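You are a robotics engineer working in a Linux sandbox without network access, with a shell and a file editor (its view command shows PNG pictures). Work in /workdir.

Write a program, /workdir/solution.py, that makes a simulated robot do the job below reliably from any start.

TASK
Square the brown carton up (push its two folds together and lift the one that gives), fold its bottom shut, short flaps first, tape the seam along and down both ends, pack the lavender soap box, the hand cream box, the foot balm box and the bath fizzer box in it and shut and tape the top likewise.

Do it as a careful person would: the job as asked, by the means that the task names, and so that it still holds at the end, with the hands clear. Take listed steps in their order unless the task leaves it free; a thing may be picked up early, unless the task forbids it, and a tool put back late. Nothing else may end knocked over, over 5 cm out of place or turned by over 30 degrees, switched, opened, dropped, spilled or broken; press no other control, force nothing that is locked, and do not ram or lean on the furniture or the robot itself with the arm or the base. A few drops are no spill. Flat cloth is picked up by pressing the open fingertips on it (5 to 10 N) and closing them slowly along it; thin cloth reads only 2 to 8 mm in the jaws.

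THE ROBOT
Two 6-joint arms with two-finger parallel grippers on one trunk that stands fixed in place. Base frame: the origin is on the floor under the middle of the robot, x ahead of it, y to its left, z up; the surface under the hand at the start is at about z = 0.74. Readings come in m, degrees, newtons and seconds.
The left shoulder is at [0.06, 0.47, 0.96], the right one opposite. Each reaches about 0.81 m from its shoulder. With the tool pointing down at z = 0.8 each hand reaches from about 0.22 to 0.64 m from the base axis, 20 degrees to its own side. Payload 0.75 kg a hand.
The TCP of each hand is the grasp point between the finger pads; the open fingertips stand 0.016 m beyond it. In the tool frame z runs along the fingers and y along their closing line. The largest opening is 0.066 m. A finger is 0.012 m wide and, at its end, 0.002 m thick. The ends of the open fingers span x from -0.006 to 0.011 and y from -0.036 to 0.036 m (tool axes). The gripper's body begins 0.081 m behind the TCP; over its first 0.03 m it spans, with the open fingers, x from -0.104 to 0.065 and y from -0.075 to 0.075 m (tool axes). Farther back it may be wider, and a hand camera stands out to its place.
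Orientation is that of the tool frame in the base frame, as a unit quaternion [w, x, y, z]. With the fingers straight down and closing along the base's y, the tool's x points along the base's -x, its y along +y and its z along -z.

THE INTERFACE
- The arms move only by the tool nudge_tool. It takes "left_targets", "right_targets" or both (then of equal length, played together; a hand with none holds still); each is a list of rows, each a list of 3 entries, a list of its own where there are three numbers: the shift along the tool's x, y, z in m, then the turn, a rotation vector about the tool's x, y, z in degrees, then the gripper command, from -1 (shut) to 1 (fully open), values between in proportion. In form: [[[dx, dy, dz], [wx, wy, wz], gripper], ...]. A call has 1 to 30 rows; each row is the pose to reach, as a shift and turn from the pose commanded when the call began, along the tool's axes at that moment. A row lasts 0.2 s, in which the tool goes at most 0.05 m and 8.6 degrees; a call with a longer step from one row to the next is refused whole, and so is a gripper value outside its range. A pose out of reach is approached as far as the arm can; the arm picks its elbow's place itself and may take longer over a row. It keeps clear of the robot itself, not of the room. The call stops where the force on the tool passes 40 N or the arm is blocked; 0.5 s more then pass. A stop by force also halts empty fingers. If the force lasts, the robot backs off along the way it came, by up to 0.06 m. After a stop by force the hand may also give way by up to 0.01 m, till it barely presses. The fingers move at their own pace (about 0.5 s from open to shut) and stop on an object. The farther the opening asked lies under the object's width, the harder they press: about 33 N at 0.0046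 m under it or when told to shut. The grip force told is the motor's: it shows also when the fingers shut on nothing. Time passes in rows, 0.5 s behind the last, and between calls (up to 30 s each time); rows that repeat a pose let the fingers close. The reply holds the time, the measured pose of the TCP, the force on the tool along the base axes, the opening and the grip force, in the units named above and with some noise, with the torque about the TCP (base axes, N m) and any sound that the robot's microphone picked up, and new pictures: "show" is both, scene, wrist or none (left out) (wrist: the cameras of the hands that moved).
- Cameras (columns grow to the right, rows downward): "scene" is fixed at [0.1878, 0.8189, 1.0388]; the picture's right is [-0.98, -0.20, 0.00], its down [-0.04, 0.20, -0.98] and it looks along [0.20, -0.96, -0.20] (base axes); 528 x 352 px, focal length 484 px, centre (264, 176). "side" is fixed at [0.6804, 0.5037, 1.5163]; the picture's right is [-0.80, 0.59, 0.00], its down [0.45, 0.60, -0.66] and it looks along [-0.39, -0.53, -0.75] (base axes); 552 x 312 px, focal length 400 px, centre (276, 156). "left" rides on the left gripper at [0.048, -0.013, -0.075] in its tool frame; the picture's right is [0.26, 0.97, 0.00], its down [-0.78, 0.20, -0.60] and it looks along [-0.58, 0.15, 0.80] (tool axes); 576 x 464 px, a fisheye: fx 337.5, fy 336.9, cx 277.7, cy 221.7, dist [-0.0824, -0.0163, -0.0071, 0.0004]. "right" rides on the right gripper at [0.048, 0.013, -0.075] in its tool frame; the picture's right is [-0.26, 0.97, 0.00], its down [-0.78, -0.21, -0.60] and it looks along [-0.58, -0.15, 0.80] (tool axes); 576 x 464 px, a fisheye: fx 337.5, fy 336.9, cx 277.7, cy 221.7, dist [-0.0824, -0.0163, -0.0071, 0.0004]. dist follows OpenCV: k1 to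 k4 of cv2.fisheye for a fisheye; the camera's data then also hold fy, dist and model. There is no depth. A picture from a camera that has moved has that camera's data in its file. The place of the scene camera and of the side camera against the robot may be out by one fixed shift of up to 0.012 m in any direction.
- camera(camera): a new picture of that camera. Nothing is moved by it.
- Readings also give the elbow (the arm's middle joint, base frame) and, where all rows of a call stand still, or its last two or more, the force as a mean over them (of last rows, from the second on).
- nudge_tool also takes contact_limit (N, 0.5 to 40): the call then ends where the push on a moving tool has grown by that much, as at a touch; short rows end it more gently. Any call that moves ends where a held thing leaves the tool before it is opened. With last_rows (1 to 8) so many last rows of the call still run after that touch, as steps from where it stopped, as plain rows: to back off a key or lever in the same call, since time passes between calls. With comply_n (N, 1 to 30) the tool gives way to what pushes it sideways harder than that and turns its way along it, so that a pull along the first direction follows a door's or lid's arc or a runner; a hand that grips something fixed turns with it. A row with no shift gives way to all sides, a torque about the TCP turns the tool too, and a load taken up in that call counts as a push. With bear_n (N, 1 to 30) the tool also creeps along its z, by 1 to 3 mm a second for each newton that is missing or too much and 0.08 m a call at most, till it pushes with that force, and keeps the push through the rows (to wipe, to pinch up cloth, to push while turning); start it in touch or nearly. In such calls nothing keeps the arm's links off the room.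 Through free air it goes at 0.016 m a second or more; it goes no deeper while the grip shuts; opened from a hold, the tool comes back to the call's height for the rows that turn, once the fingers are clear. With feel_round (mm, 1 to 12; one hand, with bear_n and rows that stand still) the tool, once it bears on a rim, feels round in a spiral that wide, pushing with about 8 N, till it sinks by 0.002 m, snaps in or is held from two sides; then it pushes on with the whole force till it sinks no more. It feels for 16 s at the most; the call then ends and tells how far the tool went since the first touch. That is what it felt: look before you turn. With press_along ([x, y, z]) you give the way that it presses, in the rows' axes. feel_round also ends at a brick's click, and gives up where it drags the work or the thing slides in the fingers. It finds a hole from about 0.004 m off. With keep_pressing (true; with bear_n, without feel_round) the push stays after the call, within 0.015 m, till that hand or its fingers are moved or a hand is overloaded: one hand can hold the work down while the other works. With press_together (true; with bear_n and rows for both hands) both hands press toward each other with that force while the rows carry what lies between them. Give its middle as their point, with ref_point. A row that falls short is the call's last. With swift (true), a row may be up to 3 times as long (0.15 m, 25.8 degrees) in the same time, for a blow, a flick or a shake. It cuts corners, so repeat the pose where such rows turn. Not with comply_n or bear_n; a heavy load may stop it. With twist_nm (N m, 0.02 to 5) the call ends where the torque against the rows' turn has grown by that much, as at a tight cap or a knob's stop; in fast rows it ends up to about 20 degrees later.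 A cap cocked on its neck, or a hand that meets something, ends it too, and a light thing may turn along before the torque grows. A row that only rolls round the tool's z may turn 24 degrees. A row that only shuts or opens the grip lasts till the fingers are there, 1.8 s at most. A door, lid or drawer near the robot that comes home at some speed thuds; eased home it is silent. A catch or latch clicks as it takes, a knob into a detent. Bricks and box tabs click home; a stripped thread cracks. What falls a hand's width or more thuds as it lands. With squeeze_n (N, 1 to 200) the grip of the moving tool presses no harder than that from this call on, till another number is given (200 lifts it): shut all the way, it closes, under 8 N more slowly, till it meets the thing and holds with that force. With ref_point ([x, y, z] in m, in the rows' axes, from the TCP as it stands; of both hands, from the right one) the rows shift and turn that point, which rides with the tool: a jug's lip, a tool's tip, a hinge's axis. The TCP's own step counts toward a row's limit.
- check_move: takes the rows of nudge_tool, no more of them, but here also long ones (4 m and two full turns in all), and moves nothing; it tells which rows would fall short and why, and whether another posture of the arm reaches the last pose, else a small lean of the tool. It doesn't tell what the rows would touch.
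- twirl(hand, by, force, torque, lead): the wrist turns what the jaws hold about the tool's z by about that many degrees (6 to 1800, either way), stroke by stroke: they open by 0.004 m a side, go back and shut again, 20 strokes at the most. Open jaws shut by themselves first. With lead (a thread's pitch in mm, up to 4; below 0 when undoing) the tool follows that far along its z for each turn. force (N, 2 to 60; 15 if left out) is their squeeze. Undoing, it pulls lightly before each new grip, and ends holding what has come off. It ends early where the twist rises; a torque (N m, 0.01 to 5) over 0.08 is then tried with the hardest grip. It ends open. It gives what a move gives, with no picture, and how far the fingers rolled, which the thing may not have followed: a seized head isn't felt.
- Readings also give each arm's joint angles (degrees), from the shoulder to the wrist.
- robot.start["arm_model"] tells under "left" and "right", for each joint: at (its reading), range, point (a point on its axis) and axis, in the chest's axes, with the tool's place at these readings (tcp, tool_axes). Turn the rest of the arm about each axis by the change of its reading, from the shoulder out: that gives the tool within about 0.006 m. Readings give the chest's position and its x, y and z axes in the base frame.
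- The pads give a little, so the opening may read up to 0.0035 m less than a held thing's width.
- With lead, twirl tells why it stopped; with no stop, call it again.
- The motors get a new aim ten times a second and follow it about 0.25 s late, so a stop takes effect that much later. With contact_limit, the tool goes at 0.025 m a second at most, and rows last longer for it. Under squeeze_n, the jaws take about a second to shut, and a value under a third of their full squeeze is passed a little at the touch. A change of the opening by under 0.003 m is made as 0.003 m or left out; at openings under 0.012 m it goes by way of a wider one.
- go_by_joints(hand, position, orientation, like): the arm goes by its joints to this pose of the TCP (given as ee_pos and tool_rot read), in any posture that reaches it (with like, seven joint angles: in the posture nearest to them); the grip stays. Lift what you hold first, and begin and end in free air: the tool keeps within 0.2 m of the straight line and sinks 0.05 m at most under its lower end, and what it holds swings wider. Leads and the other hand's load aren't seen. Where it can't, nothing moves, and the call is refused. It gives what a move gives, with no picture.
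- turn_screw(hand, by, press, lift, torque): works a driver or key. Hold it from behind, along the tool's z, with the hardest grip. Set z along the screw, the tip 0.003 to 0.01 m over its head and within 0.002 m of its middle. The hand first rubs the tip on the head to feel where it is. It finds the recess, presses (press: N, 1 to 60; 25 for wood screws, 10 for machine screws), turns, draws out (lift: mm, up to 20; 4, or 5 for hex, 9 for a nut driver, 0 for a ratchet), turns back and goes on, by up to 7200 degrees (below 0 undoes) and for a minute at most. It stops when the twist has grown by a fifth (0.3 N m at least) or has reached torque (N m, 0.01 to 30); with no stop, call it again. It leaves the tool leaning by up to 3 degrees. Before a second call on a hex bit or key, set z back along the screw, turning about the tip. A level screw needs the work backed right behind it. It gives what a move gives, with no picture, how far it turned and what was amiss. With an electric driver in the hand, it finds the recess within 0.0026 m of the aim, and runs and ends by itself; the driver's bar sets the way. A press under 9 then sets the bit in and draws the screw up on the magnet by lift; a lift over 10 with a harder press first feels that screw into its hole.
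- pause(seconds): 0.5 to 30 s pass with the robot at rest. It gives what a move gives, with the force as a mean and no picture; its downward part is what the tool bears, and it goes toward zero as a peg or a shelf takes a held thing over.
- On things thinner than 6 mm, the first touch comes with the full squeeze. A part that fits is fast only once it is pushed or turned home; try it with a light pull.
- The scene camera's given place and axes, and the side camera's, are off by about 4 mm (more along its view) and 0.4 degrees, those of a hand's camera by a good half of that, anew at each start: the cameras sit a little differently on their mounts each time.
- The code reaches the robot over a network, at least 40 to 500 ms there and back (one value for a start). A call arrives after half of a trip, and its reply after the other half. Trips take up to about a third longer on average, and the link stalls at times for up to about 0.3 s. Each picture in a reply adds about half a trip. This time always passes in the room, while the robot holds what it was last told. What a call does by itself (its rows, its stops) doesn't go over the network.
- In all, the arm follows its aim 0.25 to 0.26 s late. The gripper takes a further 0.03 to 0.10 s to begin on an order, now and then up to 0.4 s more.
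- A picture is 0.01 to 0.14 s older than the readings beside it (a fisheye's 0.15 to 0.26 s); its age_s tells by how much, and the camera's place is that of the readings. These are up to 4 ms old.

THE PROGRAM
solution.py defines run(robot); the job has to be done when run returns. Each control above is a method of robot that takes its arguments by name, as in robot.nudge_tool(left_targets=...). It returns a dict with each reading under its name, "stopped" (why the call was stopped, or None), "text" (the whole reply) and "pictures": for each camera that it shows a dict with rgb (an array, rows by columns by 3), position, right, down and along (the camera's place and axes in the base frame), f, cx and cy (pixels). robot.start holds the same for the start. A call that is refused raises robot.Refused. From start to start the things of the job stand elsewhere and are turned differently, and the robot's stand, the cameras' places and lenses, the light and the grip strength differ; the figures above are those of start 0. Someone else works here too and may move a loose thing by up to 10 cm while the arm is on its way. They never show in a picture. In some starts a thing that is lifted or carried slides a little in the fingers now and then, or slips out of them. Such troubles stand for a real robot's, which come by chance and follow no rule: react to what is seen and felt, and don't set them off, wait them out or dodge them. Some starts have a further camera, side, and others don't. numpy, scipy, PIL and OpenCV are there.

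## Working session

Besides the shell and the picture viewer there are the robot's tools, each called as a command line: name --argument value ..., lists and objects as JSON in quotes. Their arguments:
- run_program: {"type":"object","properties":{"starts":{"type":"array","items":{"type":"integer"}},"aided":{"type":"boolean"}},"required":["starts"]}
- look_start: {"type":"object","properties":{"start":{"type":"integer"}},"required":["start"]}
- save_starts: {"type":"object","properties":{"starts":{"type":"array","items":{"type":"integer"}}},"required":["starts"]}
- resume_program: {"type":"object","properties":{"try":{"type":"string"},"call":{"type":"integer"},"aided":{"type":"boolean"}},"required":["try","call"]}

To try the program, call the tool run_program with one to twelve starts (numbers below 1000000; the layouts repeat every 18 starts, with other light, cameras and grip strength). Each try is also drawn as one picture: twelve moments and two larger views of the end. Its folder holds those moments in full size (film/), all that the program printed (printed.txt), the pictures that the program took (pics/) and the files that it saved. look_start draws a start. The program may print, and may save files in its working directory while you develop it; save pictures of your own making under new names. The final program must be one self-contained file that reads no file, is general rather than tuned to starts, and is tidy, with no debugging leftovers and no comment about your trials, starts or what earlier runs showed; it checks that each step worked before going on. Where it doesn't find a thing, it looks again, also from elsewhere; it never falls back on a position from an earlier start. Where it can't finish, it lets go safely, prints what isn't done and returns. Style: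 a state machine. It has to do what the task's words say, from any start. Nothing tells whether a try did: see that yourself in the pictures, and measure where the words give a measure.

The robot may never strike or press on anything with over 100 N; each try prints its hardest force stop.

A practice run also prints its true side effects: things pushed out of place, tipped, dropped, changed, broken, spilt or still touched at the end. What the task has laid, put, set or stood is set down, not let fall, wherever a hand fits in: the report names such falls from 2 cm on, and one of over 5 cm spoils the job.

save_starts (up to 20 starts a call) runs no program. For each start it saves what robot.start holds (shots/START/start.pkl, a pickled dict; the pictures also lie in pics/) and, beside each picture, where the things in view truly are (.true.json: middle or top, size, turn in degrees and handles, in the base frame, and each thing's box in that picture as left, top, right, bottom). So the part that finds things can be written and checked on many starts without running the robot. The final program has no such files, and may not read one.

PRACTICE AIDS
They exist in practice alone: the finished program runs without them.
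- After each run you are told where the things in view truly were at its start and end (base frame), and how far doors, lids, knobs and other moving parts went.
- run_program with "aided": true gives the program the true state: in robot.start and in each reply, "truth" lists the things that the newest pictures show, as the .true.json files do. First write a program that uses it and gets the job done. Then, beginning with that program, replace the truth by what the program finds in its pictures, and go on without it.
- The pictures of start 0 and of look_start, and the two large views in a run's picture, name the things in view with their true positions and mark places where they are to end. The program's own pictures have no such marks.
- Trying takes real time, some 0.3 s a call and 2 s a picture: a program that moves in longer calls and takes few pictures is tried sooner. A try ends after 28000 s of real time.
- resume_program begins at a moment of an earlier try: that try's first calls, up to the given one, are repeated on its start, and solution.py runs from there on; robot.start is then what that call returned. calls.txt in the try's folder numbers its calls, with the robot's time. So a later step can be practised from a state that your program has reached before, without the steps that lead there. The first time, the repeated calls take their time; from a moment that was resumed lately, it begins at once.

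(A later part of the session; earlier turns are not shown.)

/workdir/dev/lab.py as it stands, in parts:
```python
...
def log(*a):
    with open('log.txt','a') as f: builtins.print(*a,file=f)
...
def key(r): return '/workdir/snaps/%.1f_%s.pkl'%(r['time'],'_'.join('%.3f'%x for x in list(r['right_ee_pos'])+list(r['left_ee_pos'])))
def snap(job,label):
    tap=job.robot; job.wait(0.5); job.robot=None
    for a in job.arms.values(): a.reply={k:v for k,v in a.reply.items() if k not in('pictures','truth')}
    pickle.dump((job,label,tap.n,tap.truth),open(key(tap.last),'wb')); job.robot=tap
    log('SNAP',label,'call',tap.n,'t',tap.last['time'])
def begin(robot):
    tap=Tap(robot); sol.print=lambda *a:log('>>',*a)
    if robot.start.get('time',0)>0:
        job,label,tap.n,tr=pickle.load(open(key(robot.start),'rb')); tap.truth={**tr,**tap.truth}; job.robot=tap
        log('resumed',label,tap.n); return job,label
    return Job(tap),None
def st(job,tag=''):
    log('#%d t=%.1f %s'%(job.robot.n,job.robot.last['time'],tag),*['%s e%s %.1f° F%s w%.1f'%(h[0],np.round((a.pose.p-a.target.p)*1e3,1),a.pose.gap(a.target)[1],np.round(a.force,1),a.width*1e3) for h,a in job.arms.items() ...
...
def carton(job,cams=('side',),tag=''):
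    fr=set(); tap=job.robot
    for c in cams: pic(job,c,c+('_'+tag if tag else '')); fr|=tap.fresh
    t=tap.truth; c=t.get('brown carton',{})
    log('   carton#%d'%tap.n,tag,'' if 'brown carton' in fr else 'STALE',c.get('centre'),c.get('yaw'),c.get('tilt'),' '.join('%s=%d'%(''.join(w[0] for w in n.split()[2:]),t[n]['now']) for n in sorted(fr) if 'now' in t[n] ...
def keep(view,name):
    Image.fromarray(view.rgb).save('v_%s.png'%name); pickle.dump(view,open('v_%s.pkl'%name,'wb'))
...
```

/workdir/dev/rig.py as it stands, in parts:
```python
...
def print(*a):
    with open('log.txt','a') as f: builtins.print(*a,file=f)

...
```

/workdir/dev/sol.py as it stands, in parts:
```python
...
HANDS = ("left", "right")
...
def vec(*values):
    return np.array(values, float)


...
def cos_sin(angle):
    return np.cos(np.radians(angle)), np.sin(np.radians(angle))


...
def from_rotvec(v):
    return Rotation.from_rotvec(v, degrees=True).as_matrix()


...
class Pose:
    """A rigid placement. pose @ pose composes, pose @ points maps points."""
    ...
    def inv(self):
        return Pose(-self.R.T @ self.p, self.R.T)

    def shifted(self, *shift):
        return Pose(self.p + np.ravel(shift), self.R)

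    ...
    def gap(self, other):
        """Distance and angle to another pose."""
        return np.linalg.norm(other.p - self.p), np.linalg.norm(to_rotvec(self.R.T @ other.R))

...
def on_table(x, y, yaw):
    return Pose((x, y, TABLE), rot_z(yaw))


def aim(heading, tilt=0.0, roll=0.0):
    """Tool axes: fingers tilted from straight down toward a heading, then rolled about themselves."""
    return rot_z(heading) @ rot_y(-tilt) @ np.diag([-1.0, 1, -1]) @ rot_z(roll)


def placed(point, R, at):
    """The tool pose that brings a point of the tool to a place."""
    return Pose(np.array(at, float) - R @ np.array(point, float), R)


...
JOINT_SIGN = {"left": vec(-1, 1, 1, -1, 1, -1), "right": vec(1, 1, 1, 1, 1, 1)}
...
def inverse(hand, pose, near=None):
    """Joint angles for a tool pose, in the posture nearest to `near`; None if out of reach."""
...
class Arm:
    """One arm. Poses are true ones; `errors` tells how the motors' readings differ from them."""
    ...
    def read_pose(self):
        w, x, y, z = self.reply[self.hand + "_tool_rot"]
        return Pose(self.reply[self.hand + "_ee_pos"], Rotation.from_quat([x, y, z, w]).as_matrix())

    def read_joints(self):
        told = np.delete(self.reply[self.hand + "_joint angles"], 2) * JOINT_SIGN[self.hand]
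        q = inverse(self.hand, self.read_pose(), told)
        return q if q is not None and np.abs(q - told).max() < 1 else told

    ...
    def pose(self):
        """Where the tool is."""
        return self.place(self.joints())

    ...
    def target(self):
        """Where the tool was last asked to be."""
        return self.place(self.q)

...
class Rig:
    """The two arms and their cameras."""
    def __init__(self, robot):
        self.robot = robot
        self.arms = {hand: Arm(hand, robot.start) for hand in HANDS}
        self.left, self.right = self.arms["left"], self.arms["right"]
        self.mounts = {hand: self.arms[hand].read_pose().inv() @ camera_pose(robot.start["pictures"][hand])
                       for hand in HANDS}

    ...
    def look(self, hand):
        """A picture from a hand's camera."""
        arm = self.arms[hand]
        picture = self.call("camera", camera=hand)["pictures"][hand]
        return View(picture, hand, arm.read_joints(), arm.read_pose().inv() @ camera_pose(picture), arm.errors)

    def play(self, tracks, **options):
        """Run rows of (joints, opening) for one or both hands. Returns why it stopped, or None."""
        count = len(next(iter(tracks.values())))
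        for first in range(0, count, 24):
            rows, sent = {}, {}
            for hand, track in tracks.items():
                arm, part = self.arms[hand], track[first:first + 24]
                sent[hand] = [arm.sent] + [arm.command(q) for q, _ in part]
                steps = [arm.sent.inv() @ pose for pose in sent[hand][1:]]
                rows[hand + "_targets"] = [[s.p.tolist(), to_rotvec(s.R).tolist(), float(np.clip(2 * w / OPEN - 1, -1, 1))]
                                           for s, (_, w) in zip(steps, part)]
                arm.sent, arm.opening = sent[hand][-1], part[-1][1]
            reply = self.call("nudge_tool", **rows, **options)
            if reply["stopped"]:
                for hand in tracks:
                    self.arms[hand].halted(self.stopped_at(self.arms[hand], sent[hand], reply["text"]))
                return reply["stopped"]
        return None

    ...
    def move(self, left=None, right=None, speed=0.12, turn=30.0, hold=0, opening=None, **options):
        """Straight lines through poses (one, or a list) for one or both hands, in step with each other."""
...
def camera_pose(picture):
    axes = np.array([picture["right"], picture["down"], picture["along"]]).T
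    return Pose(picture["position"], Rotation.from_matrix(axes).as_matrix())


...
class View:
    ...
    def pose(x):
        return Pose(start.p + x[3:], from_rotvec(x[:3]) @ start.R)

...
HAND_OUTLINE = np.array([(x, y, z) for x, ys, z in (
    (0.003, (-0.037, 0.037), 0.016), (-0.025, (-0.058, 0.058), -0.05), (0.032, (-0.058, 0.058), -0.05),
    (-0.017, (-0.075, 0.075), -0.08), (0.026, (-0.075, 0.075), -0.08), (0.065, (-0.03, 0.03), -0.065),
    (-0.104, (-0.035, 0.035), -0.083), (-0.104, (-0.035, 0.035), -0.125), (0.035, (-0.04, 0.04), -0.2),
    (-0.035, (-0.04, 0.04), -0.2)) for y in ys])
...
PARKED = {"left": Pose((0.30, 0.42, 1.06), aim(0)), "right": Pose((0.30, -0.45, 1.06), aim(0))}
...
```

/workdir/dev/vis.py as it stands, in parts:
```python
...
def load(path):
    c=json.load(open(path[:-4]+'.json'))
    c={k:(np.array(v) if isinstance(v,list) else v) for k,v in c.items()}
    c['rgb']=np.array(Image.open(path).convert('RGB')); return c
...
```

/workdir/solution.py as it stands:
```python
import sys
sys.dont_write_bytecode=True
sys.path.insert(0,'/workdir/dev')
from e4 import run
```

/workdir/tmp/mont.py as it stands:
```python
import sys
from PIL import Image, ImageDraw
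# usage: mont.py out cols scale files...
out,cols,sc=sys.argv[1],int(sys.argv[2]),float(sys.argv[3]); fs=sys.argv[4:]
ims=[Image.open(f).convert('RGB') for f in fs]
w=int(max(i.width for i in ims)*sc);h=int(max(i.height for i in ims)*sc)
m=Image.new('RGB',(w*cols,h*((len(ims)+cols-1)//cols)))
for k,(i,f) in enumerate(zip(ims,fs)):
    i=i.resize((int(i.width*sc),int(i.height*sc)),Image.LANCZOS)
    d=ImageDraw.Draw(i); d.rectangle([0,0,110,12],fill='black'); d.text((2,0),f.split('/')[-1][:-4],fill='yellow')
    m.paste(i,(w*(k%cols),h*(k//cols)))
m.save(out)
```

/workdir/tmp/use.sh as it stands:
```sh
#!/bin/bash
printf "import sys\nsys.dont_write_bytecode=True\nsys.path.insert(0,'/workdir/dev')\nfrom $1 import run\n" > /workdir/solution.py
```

```bash
cd /workdir && python3 - <<'EOF'
import re
s=open('dev/lab.py').read()
s=s.replace("pickle.load(open(key(robot.start),'rb'))","pickle.load(open(nearest(robot.start),'rb'))")
s=s.replace("def snap(job","""def nearest(r):
    import glob
    me=np.r_[r['time']*.002,r['right_ee_pos'],r['left_ee_pos']]
    def d(f):
        v=np.array([float(x) for x in os.path.basename(f)[:-4].split('_')]); v[0]*=.002
        return round(np.abs(v-me).max()/.0015),-os.path.getmtime(f)
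    f=min(glob.glob('/workdir/snaps/*.pkl'),key=d); assert d(f)[0]<3,(f,d(f)); return f
def snap(job""")
s=s.replace("job.robot=tap\n        log('resumed'","job.robot=tap\n        for a in job.arms.values(): a.reply=robot.start\n        log('resumed'")
open('dev/lab.py','w').write(s)
EOF
```

```text
(no output)
```

resume_program --try "007_start1" --call 51 --aided true

```text
start 1: the program ran to its end; ended at 191 s after 34 calls; force stops 0; side effects: none; picture: runs/009_start1/film.png
truly, at the start (base frame, m): brown carton middle [0.446, -0.038, 0.742], turned -105.0 degrees; lavender soap box middle [0.355, 0.338, 0.759], turned -62.0 degrees; brown carton inside top [0.403, -0.027, 0.813], turned -105.0 degrees; hand cream box middle [0.432, 0.373, 0.761], turned -62.0 degrees; foot balm box middle [0.416, 0.214, 0.758], turned -62.0 degrees; bath fizzer box middle [0.494, 0.247, 0.769], turned -62.0 degrees; brown carton left bottom flap middle [0.374, 0.012, 0.748], turned to 0.0 degrees (shut 90.0, open 0.0); brown carton front bottom flap middle [0.362, -0.016, 0.742], turned to 0.0 degrees (shut 90.0, open 0.0); brown carton left wall middle [0.454, -0.009, 0.748], turned to 2.0 degrees (shut 90.0, open 0.0); brown carton back bottom flap middle [0.327, -0.152, 0.751], turned to 0.0 degrees (shut 90.0, open 0.0); brown carton back wall middle [0.41, -0.174, 0.751], turned to 178.0 degrees (shut 90.0, open 0.0); brown carton right bottom flap middle [0.323, -0.182, 0.744], turned to -0.0 degrees (shut 90.0, open 0.0); brown carton left top flap middle [0.533, -0.03, 0.748], turned to 0.0 degrees (shut 90.0, open 0.0); brown carton front top flap middle [0.529, -0.06, 0.742], turned to 0.0 degrees (shut 90.0, open 0.0); brown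 carton right wall middle [0.402, -0.203, 0.744], turned to 2.0 degrees (shut 90.0, open 0.0); brown carton back top flap middle [0.494, -0.196, 0.751], turned to 0.0 degrees (shut 90.0, open 0.0)
truly, at the end (base frame, m): brown carton middle [0.455, -0.047, 0.742], turned -104.0 degrees; lavender soap box middle [0.355, 0.338, 0.759], turned -62.0 degrees; brown carton inside top [0.412, -0.035, 0.813], turned -104.0 degrees; hand cream box middle [0.432, 0.373, 0.761], turned -62.0 degrees; foot balm box middle [0.416, 0.214, 0.758], turned -62.0 degrees; bath fizzer box middle [0.494, 0.247, 0.769], turned -62.0 degrees; brown carton left wall middle [0.466, -0.003, 0.786], turned to 36.0 degrees (shut 90.0, open 0.0); brown carton back wall middle [0.427, -0.156, 0.828], turned to 144.0 degrees (shut 90.0, open 0.0); brown carton left bottom flap middle [0.386, 0.017, 0.786], turned to 0.0 degrees (shut 90.0, open 0.0); brown carton right wall middle [0.416, -0.199, 0.783], turned to 36.0 degrees (shut 90.0, open 0.0); brown carton back bottom flap middle [0.343, -0.135, 0.828], turned to 0.0 degrees (shut 90.0, open 0.0); brown carton left top flap middle [0.546, -0.024, 0.786], turned to 0.0 degrees (shut 90.0, open 0.0); brown carton back top flap middle [0.51, -0.178, 0.828], turned to 0.0 degrees (shut 90.0, open 0.0); brown carton right bottom flap middle [0.336, -0.179, 0.783], turned to -0.0 degrees (shut 90.0, open 0.0); brown carton right top flap middle [0.495, -0.22, 0.783], turned to -0.0 degrees (shut 90.0, open 0.0); brown carton front bottom flap middle [0.371, -0.025, 0.742], turned to 0.0 degrees (shut 90.0, open 0.0)
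truly, parts that move: brown carton left bottom flap turns from 90 (shut) to 0 (open) degrees: 0 at the start, 0 to 0 on the way, 0 at the end; brown carton front bottom flap turns from 90 (shut) to 0 (open) degrees: 0 at the start, 0 to 0 on the way, 0 at the end; brown carton left wall turns from 90 (shut) to 0 (open) degrees: 2 at the start, 2 to 85.7 on the way, 36 at the end; brown carton back bottom flap turns from 90 (shut) to 0 (open) degrees: 0 at the start, 0 to 0 on the way, 0 at the end; brown carton back wall turns from 90 (shut) to 0 (open) degrees: 178 at the start, 94.3 to 178 on the way, 144 at the end; brown carton right bottom flap turns from 90 (shut) to 0 (open) degrees: -0 at the start, -0 to -0 on the way, -0 at the end; brown carton left top flap turns from 90 (shut) to 0 (open) degrees: 0 at the start, 0 to 0 on the way, 0 at the end; brown carton front top flap turns from 90 (shut) to 0 (open) degrees: 0 at the start, 0 to 0 on the way, -0 at the end
```

```bash
cd /workdir && cat runs/009_start1/log.txt; python3 tmp/mont.py tmp/a.png 4 0.72 runs/009_start1/v_*.png
```

```text
resumed square 51
#57 t=147.3 above l e[ 0.2  0.2 -0.6] 0.2° F[ 0.5 -0.2  2.1] w66.0 r e[-0.9 -1.3 -1.7] 0.4° F[-1.1 -0.6  0.1] w66.0
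    tips [-125.3    0.2   19.4] [271.5  -0.6  18.3]
#58 t=148.9 down 0.010 l e[-0.7 -0.2 -0.1] 0.3° F[-0.8 -0.1  2.1] w66.0 r e[0.1 0.5 2.6] 0.2° F[-2.9  0.   2.2] w66.0
    tips [-124.7   -0.6    9.9] [269.5  -0.1  12.6]
#59 t=150.4 down 0.005 l e[-1.9  0.4 -2.1] 0.2° F[-3.4  2.   2.4] w66.0 r e[ 1.  -0.2  4. ] 0.2° F[-2.5 -2.4  2. ] w66.0
    tips [-124.9   -2.     2.9] [269.8   0.9   9. ]
#60 t=151.8 down 0.000 l e[-1.6  0.5  0.4] 0.2° F[-7.4  7.3  6.9] w64.9 r e[ 1.1 -0.3  3.1] 0.4° F[-1.8 -1.3  2.7] w66.0
    tips [-125.2   -1.7    0.4] [269.9   1.1   3. ]
#61 t=152.9 down -0.003 l e[-1.2  0.4  3.2] 0.2° F[-8.1  7.   9.5] w64.7 r e[0.9 0.1 3.8] 0.5° F[-3.4 -1.6  3.6] w65.8
    tips [-125.1   -1.4    0.2] [269.6   0.8   0.8]
#62 t=154.9 at folds l e[ 8.5 11.   1.3] 1.3° F[-4.7  8.3  8. ] w65.3 r e[ 2.2 -0.2  3.9] 0.6° F[-3.3 -0.8  1.8] w66.0
    tips [-120.8    5.3    0.3] [251.5   2.3   2.8]
#65 t=157.8 pushed l e[11.3 13.   1.2] 1.6° F[-5.   7.6  5.5] w65.8 r e[ 4.1 -3.9  2.3] 0.6° F[-2.7 -3.5  1.9] w66.0
    tips [-117.5    7.5    0.2] [242.5   5.1   2.2]
   carton#66   [0.449, -0.032, 0.742] -105.0 0 btf=0 bw=178 fbf=0 ftf=0 lbf=0 ltf=0 lw=2 rbf=0 rtf=0 rw=2
#67 t=159.8 th 10 l e[11.2 12.3  1.3] 1.5° F[-0.5  5.6  6. ] w66.0 r e[ 3.9 -3.2  1.1] 0.3° F[ 1.9 -1.1 -4.8] w66.0
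    tips [-116.8    7.7    0.3] [241.9   4.7  19.4]
   carton#68   [0.45, -0.032, 0.746] -105.0 3 bbf=0 btf=0 bw=178 ftf=0 lbf=0 ltf=0 lw=2 rbf=0 rtf=0 rw=2
#69 t=161.6 th 20 l e[11.2 12.2  1.2] 1.5° F[-1.2  6.5  6.1] w66.0 r e[ 1.3 -8.3 -1.7] 0.3° F[-0.4 -1.6 -3.7] w66.0
    tips [-116.8    7.7    0.2] [241.2   3.4  34.2]
   carton#70   [0.45, -0.032, 0.751] -105.0 5 bbf=0 btf=0 bw=178 ftf=0 lbf=0 ltf=0 lw=2 rbf=0 rtf=0 rw=2
#71 t=163.9 th 35 l e[11.8 12.8  1.3] 1.5° F[-1.7  8.5  7.9] w66.0 r e[  5.2 -21.4  -4.9] 1.2° F[ -3.6 -11.6  -2. ] w66.0
    tips [-117.5    8.2    0.3] [236.3  10.8  63.5]
   carton#72   [0.451, -0.031, 0.759] -104.0 10 btf=0 bw=178 fbf=0 ftf=0 lbf=0 ltf=0 lw=2 rbf=0 rtf=0 rw=2
#73 t=166.3 th 50 l e[19.3 20.7  1.5] 2.3° F[-1.8 11.9 10.2] w66.0 r e[ 12.4 -32.6  -4. ] 2.1° F[ -4.3 -16.1   0.2] w66.0
    tips [-127.1   13.4    0.5] [220.7  20.9  91.3]
   carton#74   [0.461, -0.022, 0.767] -104.0 15 btf=0 bw=177 fbf=0 ftf=0 lbf=0 ltf=0 lw=2 rbf=0 rtf=0 rw=2
#75 t=169.0 th 70 l e[23.7 24.8  2.1] 2.4° F[ 2.  11.4  8. ] w65.8 r e[  5.3 -11.6   2.3] 1.2° F[-6.6 -6.4  8.6] w66.0
    tips [-132.3   16.8    1.1] [159.8   8.5 121.9]
   carton#76   [0.461, -0.023, 0.742] -105.0 0 bbf=0 btf=0 bw=119 ftf=0 lbf=0 ltf=0 lw=61 rbf=0 rtf=0 rw=61
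#77 t=171.7 th 90 l e[23.7 24.3  2.1] 2.5° F[1.9 8.  5.4] w66.0 r e[11.4 -9.2 12.6] 2.3° F[-3.4 -4.5  9. ] w66.0
    tips [-131.8   16.9    1.1] [107.5  13.8 140.5]
   carton#78   [0.461, -0.026, 0.742] -105.0 0 bbf=0 btf=0 bw=94 ftf=0 lbf=0 ltf=0 lw=85 rbf=0 rtf=0 rw=85
SNAP up call 79 t 173.5
#80 t=176.9  l e[4.1 3.9 1.4] 0.6° F[-1.5  3.5  4.1] w66.0 r e[ 4.2 -4.4  0.4] 0.7° F[ 5.2  2.2 -1.8] w66.0
    tips [-106.9    3.     0.4] [203.3   5.3 150.4]
   carton#81   [0.455, -0.047, 0.742] -104.0 0 bbf=0 btf=0 bw=144 fbf=0 ftf=0 lbf=0 ltf=0 lw=36 rbf=0 rw=36
#82 t=179.4  l e[-3.  -2.  -6.9] 0.6° F[ 5.5 -4.9 -4. ] w66.0 r e[ 3.6 -4.6  0.5] 0.7° F[ 4.3  2.6 -2. ] w66.0
    tips [-137.4   -2.5   13.1] [203.6   4.7 150.5]
   carton#83   [0.455, -0.047, 0.742] -104.0 0 bbf=0 btf=0 bw=144 fbf=0 lbf=0 ltf=0 lw=36 rbf=0 rtf=0 rw=36
   carton#85   [0.455, -0.047, 0.742] -104.0 0 bbf=0 btf=0 bw=144 fbf=0 lbf=0 ltf=0 lw=36 rbf=0 rtf=0 rw=36
```

View /workdir/tmp/a.png

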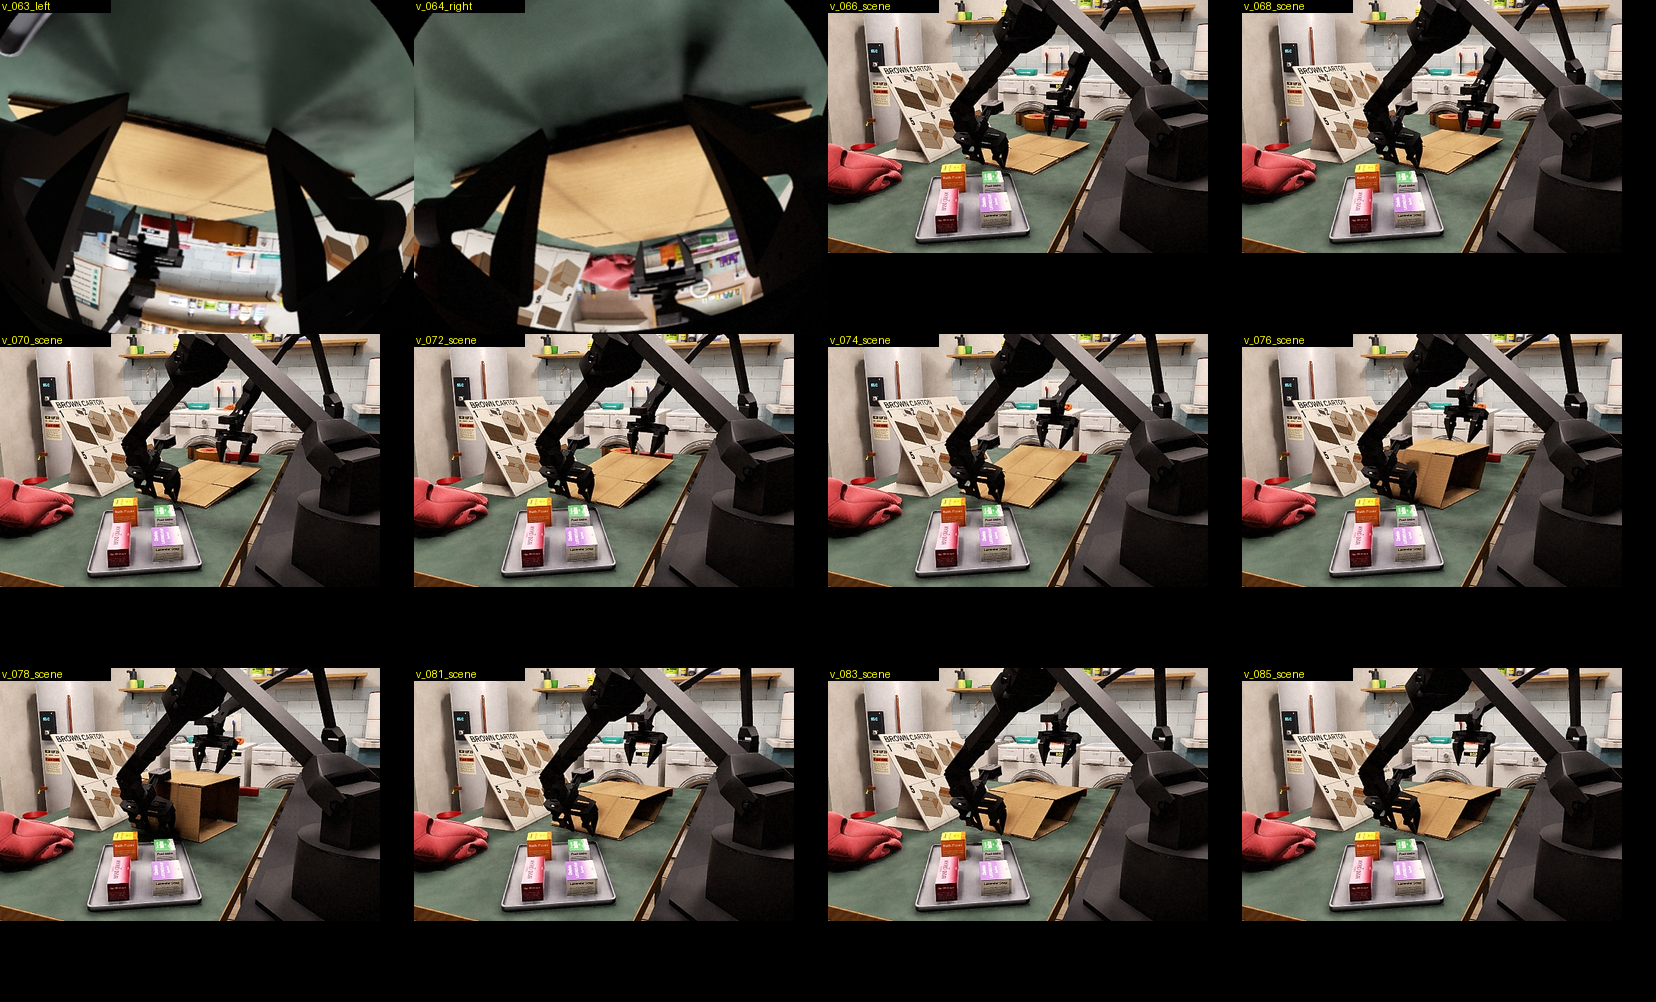

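```bash
cd /workdir && tail -2 runs/009_start1/calls.txt; cat > dev/e5.py <<'EOF'
from lab import *
def run(robot):
    s,label=begin(robot); s.robot.verbose=True
    F=on_table(.461-.003,-.026-.008,-105); y=F.yaw
    RL=aim(y,35); RR=aim(y+180,25)
    tip=vec(.010,0,.016)   # lowest corner
    L=lambda x,z:placed(tip,RL,F@vec(x,0,z)); Rr=lambda x,z:placed(tip,RR,F@vec(x,0,z))
    loc=lambda a:np.round(F.inv()@(a.pose@tip)*1e3,1)
    def S(tag): st(s,tag); log('    tips',loc(s.left),loc(s.right))
    S('start')
    # left hand: to the front flap near the robot, pressing it on the table
    s.move(left=[L(-.14,.01),L(-.2,.06)],speed=.05); S('left away'); carton(s,('scene',))
    s.move(left=PARKED['left'])
    for top in (120,135,150):
      for th in np.arange(90,top+1,15):
        c,sn=cos_sin(th)
        s.move(right=Rr(.1+.132*c-.01,.132*sn),speed=.04); S('th %d'%th)
      carton(s,('scene',),'top')
      s.move(right=Rr(.1+.132*c+.03,.18),speed=.04); carton(s,('scene',),'free')
      t=s.robot.truth; p=F.inv()@(np.array(t['brown carton back wall']['pivot'])-(.003,.008,0)); log('B at',p)
      F=on_table(*(np.array(t['brown carton']['centre'][:2])-(.003,.008)),t['brown carton']['yaw'])
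      a=t['brown carton left wall']['now']; c,sn=cos_sin(a)
      s.move(right=[Rr(.1+.14*c-.012,.18),Rr(.1+.14*c-.012,.14*sn-.003)],speed=.04)
      if a<85:
        s.move(right=[Rr(.1+.132*cos_sin(k)[0]-.01,.132*cos_sin(k)[1]) for k in np.linspace(a,90,4)],speed=.04)
EOF
tmp/use.sh e5
```

```text
84 190.7 s pause
85 191.0 s camera
```

resume_program --try "009_start1" --call 79 --aided true

```text
start 1: the program ran to its end; ended at 231 s after 29 calls; force stops 0; side effects: care carton back is still touched; picture: runs/010_start1/film.png
truly, at the start (base frame, m): brown carton middle [0.446, -0.038, 0.742], turned -105.0 degrees; lavender soap box middle [0.355, 0.338, 0.759], turned -62.0 degrees; brown carton inside top [0.403, -0.027, 0.813], turned -105.0 degrees; hand cream box middle [0.432, 0.373, 0.761], turned -62.0 degrees; foot balm box middle [0.416, 0.214, 0.758], turned -62.0 degrees; bath fizzer box middle [0.494, 0.247, 0.769], turned -62.0 degrees; brown carton left bottom flap middle [0.374, 0.012, 0.748], turned to 0.0 degrees (shut 90.0, open 0.0); brown carton front bottom flap middle [0.362, -0.016, 0.742], turned to 0.0 degrees (shut 90.0, open 0.0); brown carton left wall middle [0.454, -0.009, 0.748], turned to 2.0 degrees (shut 90.0, open 0.0); brown carton back bottom flap middle [0.327, -0.152, 0.751], turned to 0.0 degrees (shut 90.0, open 0.0); brown carton back wall middle [0.41, -0.174, 0.751], turned to 178.0 degrees (shut 90.0, open 0.0); brown carton right bottom flap middle [0.323, -0.182, 0.744], turned to -0.0 degrees (shut 90.0, open 0.0); brown carton left top flap middle [0.533, -0.03, 0.748], turned to 0.0 degrees (shut 90.0, open 0.0); brown carton front top flap middle [0.529, -0.06, 0.742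], turned to 0.0 degrees (shut 90.0, open 0.0); brown carton right wall middle [0.402, -0.203, 0.744], turned to 2.0 degrees (shut 90.0, open 0.0); brown carton back top flap middle [0.494, -0.196, 0.751], turned to 0.0 degrees (shut 90.0, open 0.0)
truly, at the end (base frame, m): brown carton middle [0.469, -0.009, 0.742], turned -105.0 degrees; lavender soap box middle [0.356, 0.348, 0.759], turned -60.0 degrees; brown carton inside top [0.426, 0.003, 0.813], turned -105.0 degrees; hand cream box middle [0.432, 0.385, 0.761], turned -60.0 degrees; foot balm box middle [0.421, 0.226, 0.758], turned -60.0 degrees; bath fizzer box middle [0.498, 0.261, 0.769], turned -60.0 degrees; brown carton right wall middle [0.444, -0.105, 0.814], turned to 91.8 degrees (shut 90.0, open 0.0); brown carton back wall middle [0.47, -0.004, 0.885], turned to 88.2 degrees (shut 90.0, open 0.0); brown carton right top flap middle [0.523, -0.126, 0.814], turned to -0.0 degrees (shut 90.0, open 0.0); brown carton back top flap middle [0.553, -0.026, 0.885], turned to 0.0 degrees (shut 90.0, open 0.0); brown carton right bottom flap middle [0.364, -0.084, 0.814], turned to -0.0 degrees (shut 90.0, open 0.0); brown carton back bottom flap middle [0.386, 0.018, 0.886], turned to -1.1 degrees (shut 90.0, open 0.0); brown carton front top flap middle [0.552, -0.03, 0.742], turned to 0.0 degrees (shut 90.0, open 0.0); brown carton front bottom flap middle [0.385, 0.013, 0.742], turned to 0.0 degrees (shut 90.0, open 0.0); brown carton left wall middle [0.495, 0.092, 0.814], turned to 91.8 degrees (shut 90.0, open 0.0); brown carton left top flap middle [0.575, 0.071, 0.814], turned to 0.0 degrees (shut 90.0, open 0.0)
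truly, parts that move: brown carton left bottom flap turns from 90 (shut) to 0 (open) degrees: 0 at the start, 0 to 1.3 on the way, 1.3 at the end; brown carton front bottom flap turns from 90 (shut) to 0 (open) degrees: 0 at the start, 0 to 0 on the way, 0 at the end; brown carton left wall turns from 90 (shut) to 0 (open) degrees: 2 at the start, 2 to 135 on the way, 91.8 at the end; brown carton back bottom flap turns from 90 (shut) to 0 (open) degrees: 0 at the start, -1.1 to 0 on the way, -1.1 at the end; brown carton back wall turns from 90 (shut) to 0 (open) degrees: 178 at the start, 45 to 178 on the way, 88.2 at the end; brown carton right bottom flap turns from 90 (shut) to 0 (open) degrees: -0 at the start, -0 to -0 on the way, -0 at the end; brown carton left top flap turns from 90 (shut) to 0 (open) degrees: 0 at the start, 0 to 0 on the way, 0 at the end; brown carton front top flap turns from 90 (shut) to 0 (open) degrees: 0 at the start, 0 to 0 on the way, 0 at the end
```

```bash
cd /workdir && cat runs/010_start1/log.txt | cut -c1-150; python3 tmp/mont.py tmp/a.png 4 0.6 runs/010_start1/v_*.png
```

```text
resumed up 79
#79 t=173.5 start l e[22.1 22.4  1.6] 2.4° F[1.1 8.2 6.3] w66.0 r e[11.7 -8.  12.8] 2.1° F[-3.4 -4.7  7.9] w66.0
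    tips [-113.5    5.5    0.6] [122.5   2.6 140.7]
#80 t=177.1 left away l e[-2.8 -2.4 -8.4] 1.0° F[ 4.8 -3.  -2.9] w66.0 r e[11.7 -7.5 12.9] 2.2° F[-2.4 -3.5  7.6] w66.0
    tips [-196.9   -2.3   51.6] [122.    2.5 140.9]
   carton#81   [0.46, -0.027, 0.742] -105.0 0 bbf=0 btf=0 bw=94 lbf=0 ltf=0 lw=86 rbf=0 rtf=0 rw=86
#83 t=183.8 th 90 l e[-0.9 -2.8 -4.7] 1.2° F[ 1.7  0.  -1.7] w66.0 r e[ 3.5 -1.   8.1] 1.2° F[-5.7 -3.6  3.1] w66.0
    tips [-392.  -280.1  299.4] [ 89.9   3.8 140.1]
#84 t=185.6 th 105 l e[-0.8 -2.7 -4.3] 1.1° F[ 1.1 -0.5 -2.2] w66.0 r e[ 5.3 -2.9  5.3] 1.3° F[-5.1 -4.7  1.9] w66.0
    tips [-392.1 -280.   299.8] [ 57.2   6.  132.8]
#85 t=187.4 th 120 l e[-0.8 -2.7 -4. ] 1.0° F[ 1.4 -0.9 -0.8] w66.0 r e[ 8.  -6.7  5.8] 1.6° F[-5.1 -5.3  1. ] w66.0
    tips [-392.1 -280.   300.1] [ 28.4   9.8 120.1]
   carton#86 top  [0.466, -0.021, 0.742] -105.0 0 bbf=0 btf=0 bw=56 fbf=0 ftf=0 ltf=0 lw=123 rbf=0 rtf=0 rw=123
   carton#88 free  [0.468, -0.003, 0.742] -107.0 0 bbf=0 btf=0 bw=111 ftf=0 lbf=0 ltf=0 lw=68 rbf=0 rtf=0 rw=68
B at [ 0.127 -0.003  0.134]
#91 t=198.7 th 90 l e[-0.6 -2.4 -2.9] 0.9° F[ 0.9 -0.5 -1.1] w66.0 r e[10.3 -4.  16.1] 2.6° F[-3.2 -3.7  9.3] w66.0
    tips [-358.4 -293.2  301.1] [ 90.3  11.3 148.1]
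#92 t=200.5 th 105 l e[-0.6 -2.4 -2.7] 0.9° F[1.8 0.5 0.1] w66.0 r e[10.1 -2.  17.5] 2.7° F[-2.6 -3.6  8. ] w65.8
    tips [-358.4 -293.2  301.3] [ 54.3  10.5 145. ]
#93 t=202.3 th 120 l e[-0.7 -2.3 -2.5] 0.9° F[ 1.2 -0.2 -0.3] w66.0 r e[ 9.4 -0.2 16.7] 2.8° F[-3.4 -1.8  5.7] w66.0
    tips [-358.5 -293.4  301.5] [ 20.9   9.4 131. ]
#94 t=204.1 th 135 l e[-0.7 -2.3 -2.4] 0.9° F[ 1.6 -0.5 -1.2] w66.0 r e[ 6.6 -2.7 14.1] 1.9° F[-8.2 -6.4  5.4] w66.0
    tips [-358.5 -293.4  301.6] [ -3.    7.4 107.4]
   carton#95 top  [0.468, -0.007, 0.742] -105.0 0 bbf=0 btf=0 bw=45 fbf=0 ftf=0 ltf=0 lw=135 rbf=0 rtf=0 rw=135
   carton#97 free  [0.466, -0.009, 0.742] -105.0 0 bbf=0 btf=0 bw=96 ftf=0 lbf=1 ltf=0 lw=83 rbf=0 rtf=0 rw=83
B at [0.121 0.005 0.143]
#100 t=215.0 th 90 l e[-0.7 -2.1 -1.6] 0.9° F[ 0.6 -0.4 -0.1] w66.0 r e[ 6.3  0.  16.2] 2.4° F[-4.5 -3.3 10. ] w66.0
    tips [-375.  -280.3  302.4] [ 87.9   6.3 148.1]
#101 t=216.9 th 105 l e[-0.7 -2.1 -1.6] 0.8° F[0.5 0.  0.7] w66.0 r e[ 6.  -0.7 15.7] 2.4° F[-3.4 -1.6  6.9] w66.0
    tips [-375.  -280.3  302.4] [ 54.4   6.1 143.1]
#102 t=218.7 th 120 l e[-0.7 -2.1 -1.5] 0.8° F[ 1.4 -1.   0.5] w66.0 r e[ 6.4  0.6 15.1] 2.2° F[-3.6 -1.   4.9] w66.0
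    tips [-375.  -280.3  302.5] [ 21.4   6.2 129.4]
#103 t=220.5 th 135 l e[-0.7 -2.  -1.4] 0.8° F[-0.5  0.5  0.1] w66.0 r e[ 8.5 -1.7 13.7] 1.7° F[-6.6 -5.5  6.3] w66.0
    tips [-375.1 -280.3  302.6] [ -4.2   8.9 107. ]
#104 t=222.3 th 150 l e[-0.7 -2.  -1.4] 0.8° F[ 0.9 -0.4  1.2] w66.0 r e[18.4 -2.6 41.3] 4.4° F[-10.2 -12.9  21.2] w66.0
    tips [-375.1 -280.3  302.6] [-27.6  19.  107.2]
   carton#105 top  [0.483, 0.006, 0.742] -104.0 0 bbf=-1 btf=0 bw=45 fbf=0 ftf=0 ltf=0 lw=135 rbf=0 rtf=0 rw=135
   carton#107 free  [0.469, -0.009, 0.742] -105.0 0 bbf=-1 btf=0 bw=89 ftf=0 lbf=1 ltf=0 lw=90 rbf=0 rtf=0 rw=90
B at [0.097 0.003 0.143]
```

View /workdir/tmp/a.png

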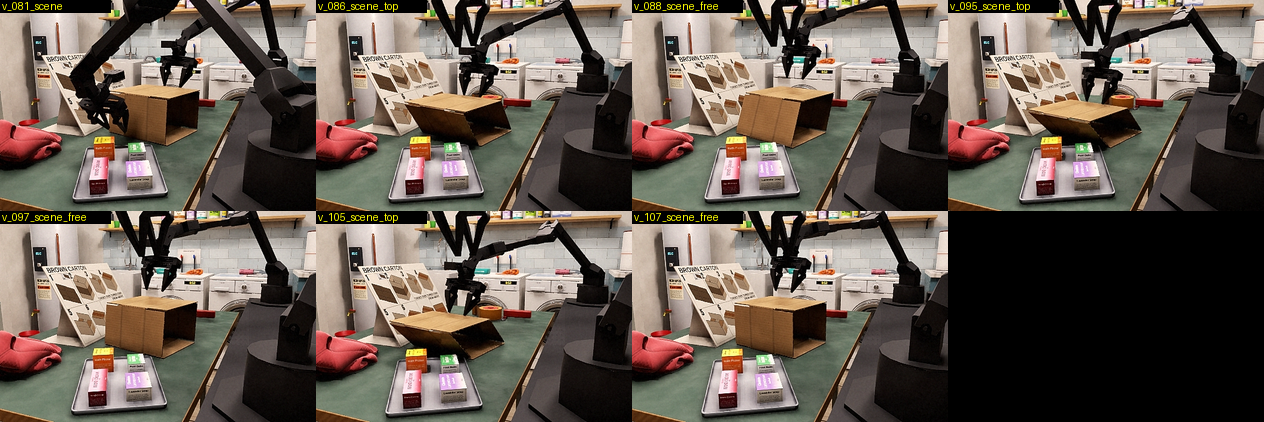

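```bash
cd /workdir
cat > dev/e6.py <<'EOF'
from lab import *
def run(robot):
    s,label=begin(robot); G=on_table(.47-.003,-.43-.008,0); m=s.mounts['right']
    def view(name,at,R,d):
        s.move(right=placed(m.p,R,G@vec(*at)-R@m.R[:,2]*d),hold=2); keep(s.look('right'),name)
    view('g0',(.06,-.01,.03),aim(0,-25),.24)
    view('g1',(.12,-.035,.03),aim(0,-25),.17)
    view('g2',(.12,-.035,.03),aim(60,25),.14)
    s.move(right=s.right.target.shifted(0,0,.08))
    view('g3',(.12,-.035,.03),aim(130,30),.15)
    s.move(right=s.right.target.shifted(0,0,.08))
    view('g4',(.0,-.02,.03),aim(90,25),.17)
    s.move(right=s.right.target.shifted(0,0,.08))
    view('g5',(.10,.01,.03),aim(-90,25),.17)
    log(s.robot.truth['tape gun'])
EOF
tmp/use.sh e6
```

```text
(no output)
```

resume_program --try "007_start1" --call 51 --aided true

```text
start 1: the program crashed; ended at 140 s after 2 calls; force stops 0; side effects: none; picture: runs/011_start1/film.png
truly, at the start (base frame, m): brown carton middle [0.446, -0.038, 0.742], turned -105.0 degrees; lavender soap box middle [0.355, 0.338, 0.759], turned -62.0 degrees; brown carton inside top [0.403, -0.027, 0.813], turned -105.0 degrees; hand cream box middle [0.432, 0.373, 0.761], turned -62.0 degrees; foot balm box middle [0.416, 0.214, 0.758], turned -62.0 degrees; bath fizzer box middle [0.494, 0.247, 0.769], turned -62.0 degrees; brown carton left bottom flap middle [0.374, 0.012, 0.748], turned to 0.0 degrees (shut 90.0, open 0.0); brown carton front bottom flap middle [0.362, -0.016, 0.742], turned to 0.0 degrees (shut 90.0, open 0.0); brown carton left wall middle [0.454, -0.009, 0.748], turned to 2.0 degrees (shut 90.0, open 0.0); brown carton back bottom flap middle [0.327, -0.152, 0.751], turned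 to 0.0 degrees (shut 90.0, open 0.0); brown carton back wall middle [0.41, -0.174, 0.751], turned to 178.0 degrees (shut 90.0, open 0.0); brown carton right bottom flap middle [0.323, -0.182, 0.744], turned to -0.0 degrees (shut 90.0, open 0.0); brown carton left top flap middle [0.533, -0.03, 0.748], turned to 0.0 degrees (shut 90.0, open 0.0); brown carton front top flap middle [0.529, -0.06, 0.742], turned to 0.0 degrees (shut 90.0, open 0.0); brown carton right wall middle [0.402, -0.203, 0.744], turned to 2.0 degrees (shut 90.0, open 0.0); brown carton back top flap middle [0.494, -0.196, 0.751], turned to 0.0 degrees (shut 90.0, open 0.0)
truly, at the end (base frame, m): brown carton middle [0.446, -0.038, 0.742], turned -105.0 degrees; lavender soap box middle [0.355, 0.338, 0.759], turned -62.0 degrees; brown carton inside top [0.403, -0.027, 0.813], turned -105.0 degrees; hand cream box middle [0.432, 0.373, 0.761], turned -62.0 degrees; foot balm box middle [0.416, 0.214, 0.758], turned -62.0 degrees; bath fizzer box middle [0.494, 0.247, 0.769], turned -62.0 degrees; tape gun middle [0.47, -0.43, 0.769], turned 0.0 degrees; brown carton right top flap middle [0.482, -0.224, 0.744], turned to -0.0 degrees (shut 90.0, open 0.0); brown carton back top flap middle [0.494, -0.196, 0.751], turned to 0.0 degrees (shut 90.0, open 0.0); brown carton right wall middle [0.402, -0.203, 0.744], turned to 2.0 degrees (shut 90.0, open 0.0); brown carton back wall middle [0.41, -0.174, 0.751], turned to 178.0 degrees (shut 90.0, open 0.0); brown carton right bottom flap middle [0.323, -0.182, 0.744], turned to -0.0 degrees (shut 90.0, open 0.0); brown carton back bottom flap middle [0.327, -0.152, 0.751], turned to 0.0 degrees (shut 90.0, open 0.0); grey gift tray middle [0.422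, 0.297, 0.746], turned -62.0 degrees; brown carton front top flap middle [0.529, -0.06, 0.742], turned to 0.0 degrees (shut 90.0, open 0.0); carton leaflet middle [0.75, -0.1, 0.873], turned -90.0 degrees
truly, parts that move: brown carton left bottom flap turns from 90 (shut) to 0 (open) degrees: 0 at the start, 0 to 0 on the way, 0 at the end; brown carton front bottom flap turns from 90 (shut) to 0 (open) degrees: 0 at the start, 0 to 0 on the way, 0 at the end; brown carton left wall turns from 90 (shut) to 0 (open) degrees: 2 at the start, 2 to 2 on the way, 2 at the end; brown carton back bottom flap turns from 90 (shut) to 0 (open) degrees: 0 at the start, 0 to 0 on the way, 0 at the end; brown carton back wall turns from 90 (shut) to 0 (open) degrees: 178 at the start, 178 to 178 on the way, 178 at the end; brown carton right bottom flap turns from 90 (shut) to 0 (open) degrees: -0 at the start, -0 to -0 on the way, -0 at the end; brown carton left top flap turns from 90 (shut) to 0 (open) degrees: 0 at the start, 0 to 0 on the way, 0 at the end; brown carton front top flap turns from 90 (shut) to 0 (open) degrees: 0 at the start, 0 to 0 on the way, 0 at the end
Traceback (most recent call last):
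  File "/workdir/dev/e6.py", line 7, in run
    view('g1',(.12,-.035,.03),aim(0,-25),.17)
    ~~~~^^^^^^^^^^^^^^^^^^^^^^^^^^^^^^^^^^^^^
  File "/workdir/dev/e6.py", line 5, in view
    s.move(right=placed(m.p,R,G@vec(*at)-R@m.R[:,2]*d),hold=2); keep(s.look('right'),name)
    ~~~~~~^^^^^^^^^^^^^^^^^^^^^^^^^^^^^^^^^^^^^^^^^^^^^^^^^^^^
  File "/workdir/dev/sol.py", line 308, in move
    raise Trouble(f"the {hand} hand cannot reach {np.round(goal[hand].p, 3)}")
sol.Trouble: the right hand cannot reach [ 0.568 -0.459  0.848]
```

```bash
cd /workdir && cat > dev/fake.py <<'EOF'
"""kinematic dry run: python3 dev/fake.py <module> <snap time prefix | startN>"""
import sys,glob,pickle,os,importlib
sys.dont_write_bytecode=True
sys.path.insert(0,'/workdir/dev')
from sol import *
import lab
class Fake:
    class Refused(Exception): pass
    def __init__(s,which):
        base=pickle.load(open('/workdir/shots/%s/start.pkl'%(which[5:] if which.startswith('start') else 1),'rb')); s.pics=base['pictures']; s.truth=[]
        if which.startswith('start'):
            s.r=dict(base); j=Rig.__new__(Rig); j.arms={h:Arm(h,base) for h in HANDS}
        else:
            f=max(glob.glob('/workdir/snaps/%s_*'%which),key=os.path.getmtime); j,_,_,tr=pickle.load(open(f,'rb')); s.r=dict(j.arms['left'].reply); s.truth=list(tr.values())
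        s.cmd={h:a.sent for h,a in j.arms.items()}; s.q={h:a.read_joints() for h,a in j.arms.items()}
        s.mount={h:Arm(h,base).read_pose().inv()@camera_pose(base['pictures'][h]) for h in HANDS}
        s.start=dict(s.r,truth=s.truth)
    def reply(s):
        for h in HANDS:
            x,y,z,w=Rotation.from_matrix(s.cmd[h].R).as_quat(); s.r[h+'_ee_pos']=s.cmd[h].p.tolist(); s.r[h+'_tool_rot']=[w,x,y,z]
            s.r[h+'_joint angles']=np.insert(s.q[h]*JOINT_SIGN[h],2,0).tolist()
        return dict(s.r,stopped=None,text='',pictures={})
    def nudge_tool(s,**kw):
        for h in HANDS:
            rows=kw.get(h+'_targets')
            if not rows: continue
            assert len(rows)<=30
            p0=last=s.cmd[h]
            for sh,rv,g in rows:
                p=p0@Pose(sh,from_rotvec(rv)); d,a=last.gap(p)
                if d>.05 or a>8.6: raise s.Refused('step %.3f %.1f'%(d,a))
                q=inverse(h,p,s.q[h])
                if q is not None:
                    if np.abs(q-s.q[h]).max()>25: print('JOINT JUMP',h,np.round(s.q[h]),np.round(q))
                    s.q[h]=q
                last=p
            s.cmd[h]=last; s.r[h+'_width']=max((g+1)*.033,0); n=len(rows)
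        s.r['time']+=.2*n+.7; return s.reply()
    def pause(s,seconds): s.r['time']+=seconds; return s.reply()
    def go_by_joints(s,hand,position,orientation,like=None):
        w,x,y,z=orientation; s.cmd[hand]=Pose(position,Rotation.from_quat([x,y,z,w]).as_matrix())
        s.q[hand]=inverse(hand,s.cmd[hand],np.delete(like,2)*JOINT_SIGN[hand]); return s.reply()
    def camera(s,camera):
        p=dict(s.pics.get(camera,s.pics['scene']))
        if camera in HANDS:
            c=s.cmd[camera]@s.mount[camera]; p.update(position=c.p,right=c.R[:,0],down=c.R[:,1],along=c.R[:,2])
        return dict(pictures={camera:p},text='',stopped=None,truth=s.truth)
if __name__=='__main__':
    os.makedirs('/tmp/fake',exist_ok=True); os.chdir('/tmp/fake'); open('log.txt','w').close()
    lab.snap=lambda *a:None
    m=importlib.import_module(sys.argv[1]); m.snap=lab.snap
    f=Fake(sys.argv[2]); t0=f.r['time']; m.run(f); print('dry run ok, %.0f s'%(f.r['time']-t0))
EOF
cat > dev/e6.py <<'EOF'
from lab import *
def run(robot):
    s,label=begin(robot); G=on_table(.47-.003,-.43-.008,0); m=s.mounts['right']
    def view(name,at,R,d):
        p=placed(m.p,R,G@vec(*at)-R@m.R[:,2]*d); low=(p@HAND_OUTLINE)[:,2].min(); log(name,low)
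        s.move(right=p,hold=2); keep(s.look('right'),name)
    view('g1',(.12,-.035,.03),aim(0,-10),.16)
    view('g2',(.12,-.035,.03),aim(50,20),.17)
    view('g3',(.12,-.035,.03),aim(90,20),.17)
    view('g4',(.0,-.02,.03),aim(90,25),.18)
    view('g5',(.10,.01,.03),aim(-60,20),.17)
    log(s.robot.truth['tape gun'])
EOF
python3 dev/fake.py e6 135.8; cat /tmp/fake/log.txt | cut -c1-200
```

```text
dry run ok, 19 s
resumed square 51
g1 0.8161363823269348
g2 0.7957532271364526
g3 0.7957532271364526
g4 0.7947968085385396
g5 0.7957532271364526
{'name': 'tape gun', 'centre': [0.47, -0.43, 0.769], 'size': [0.307, 0.125, 0.058], 'yaw': 0.0, 'tilt': 0, 'foot_top_z': [0.74, 0.798], 'handles': [[0.377, -0.447, 0.769]]}
```

```bash
cd /workdir && sed -i 's/,\.17)$/,.19)/; s/,\.18)$/,.2)/' dev/e6.py && python3 dev/fake.py e6 135.8; cat /tmp/fake/log.txt | cut -c1-30 | head -6
```

```text
dry run ok, 19 s
resumed square 51
g1 0.8161363823269348
g2 0.8069158201794503
g3 0.8069158201794503
g4 0.8044954302629757
g5 0.8069158201794503
```

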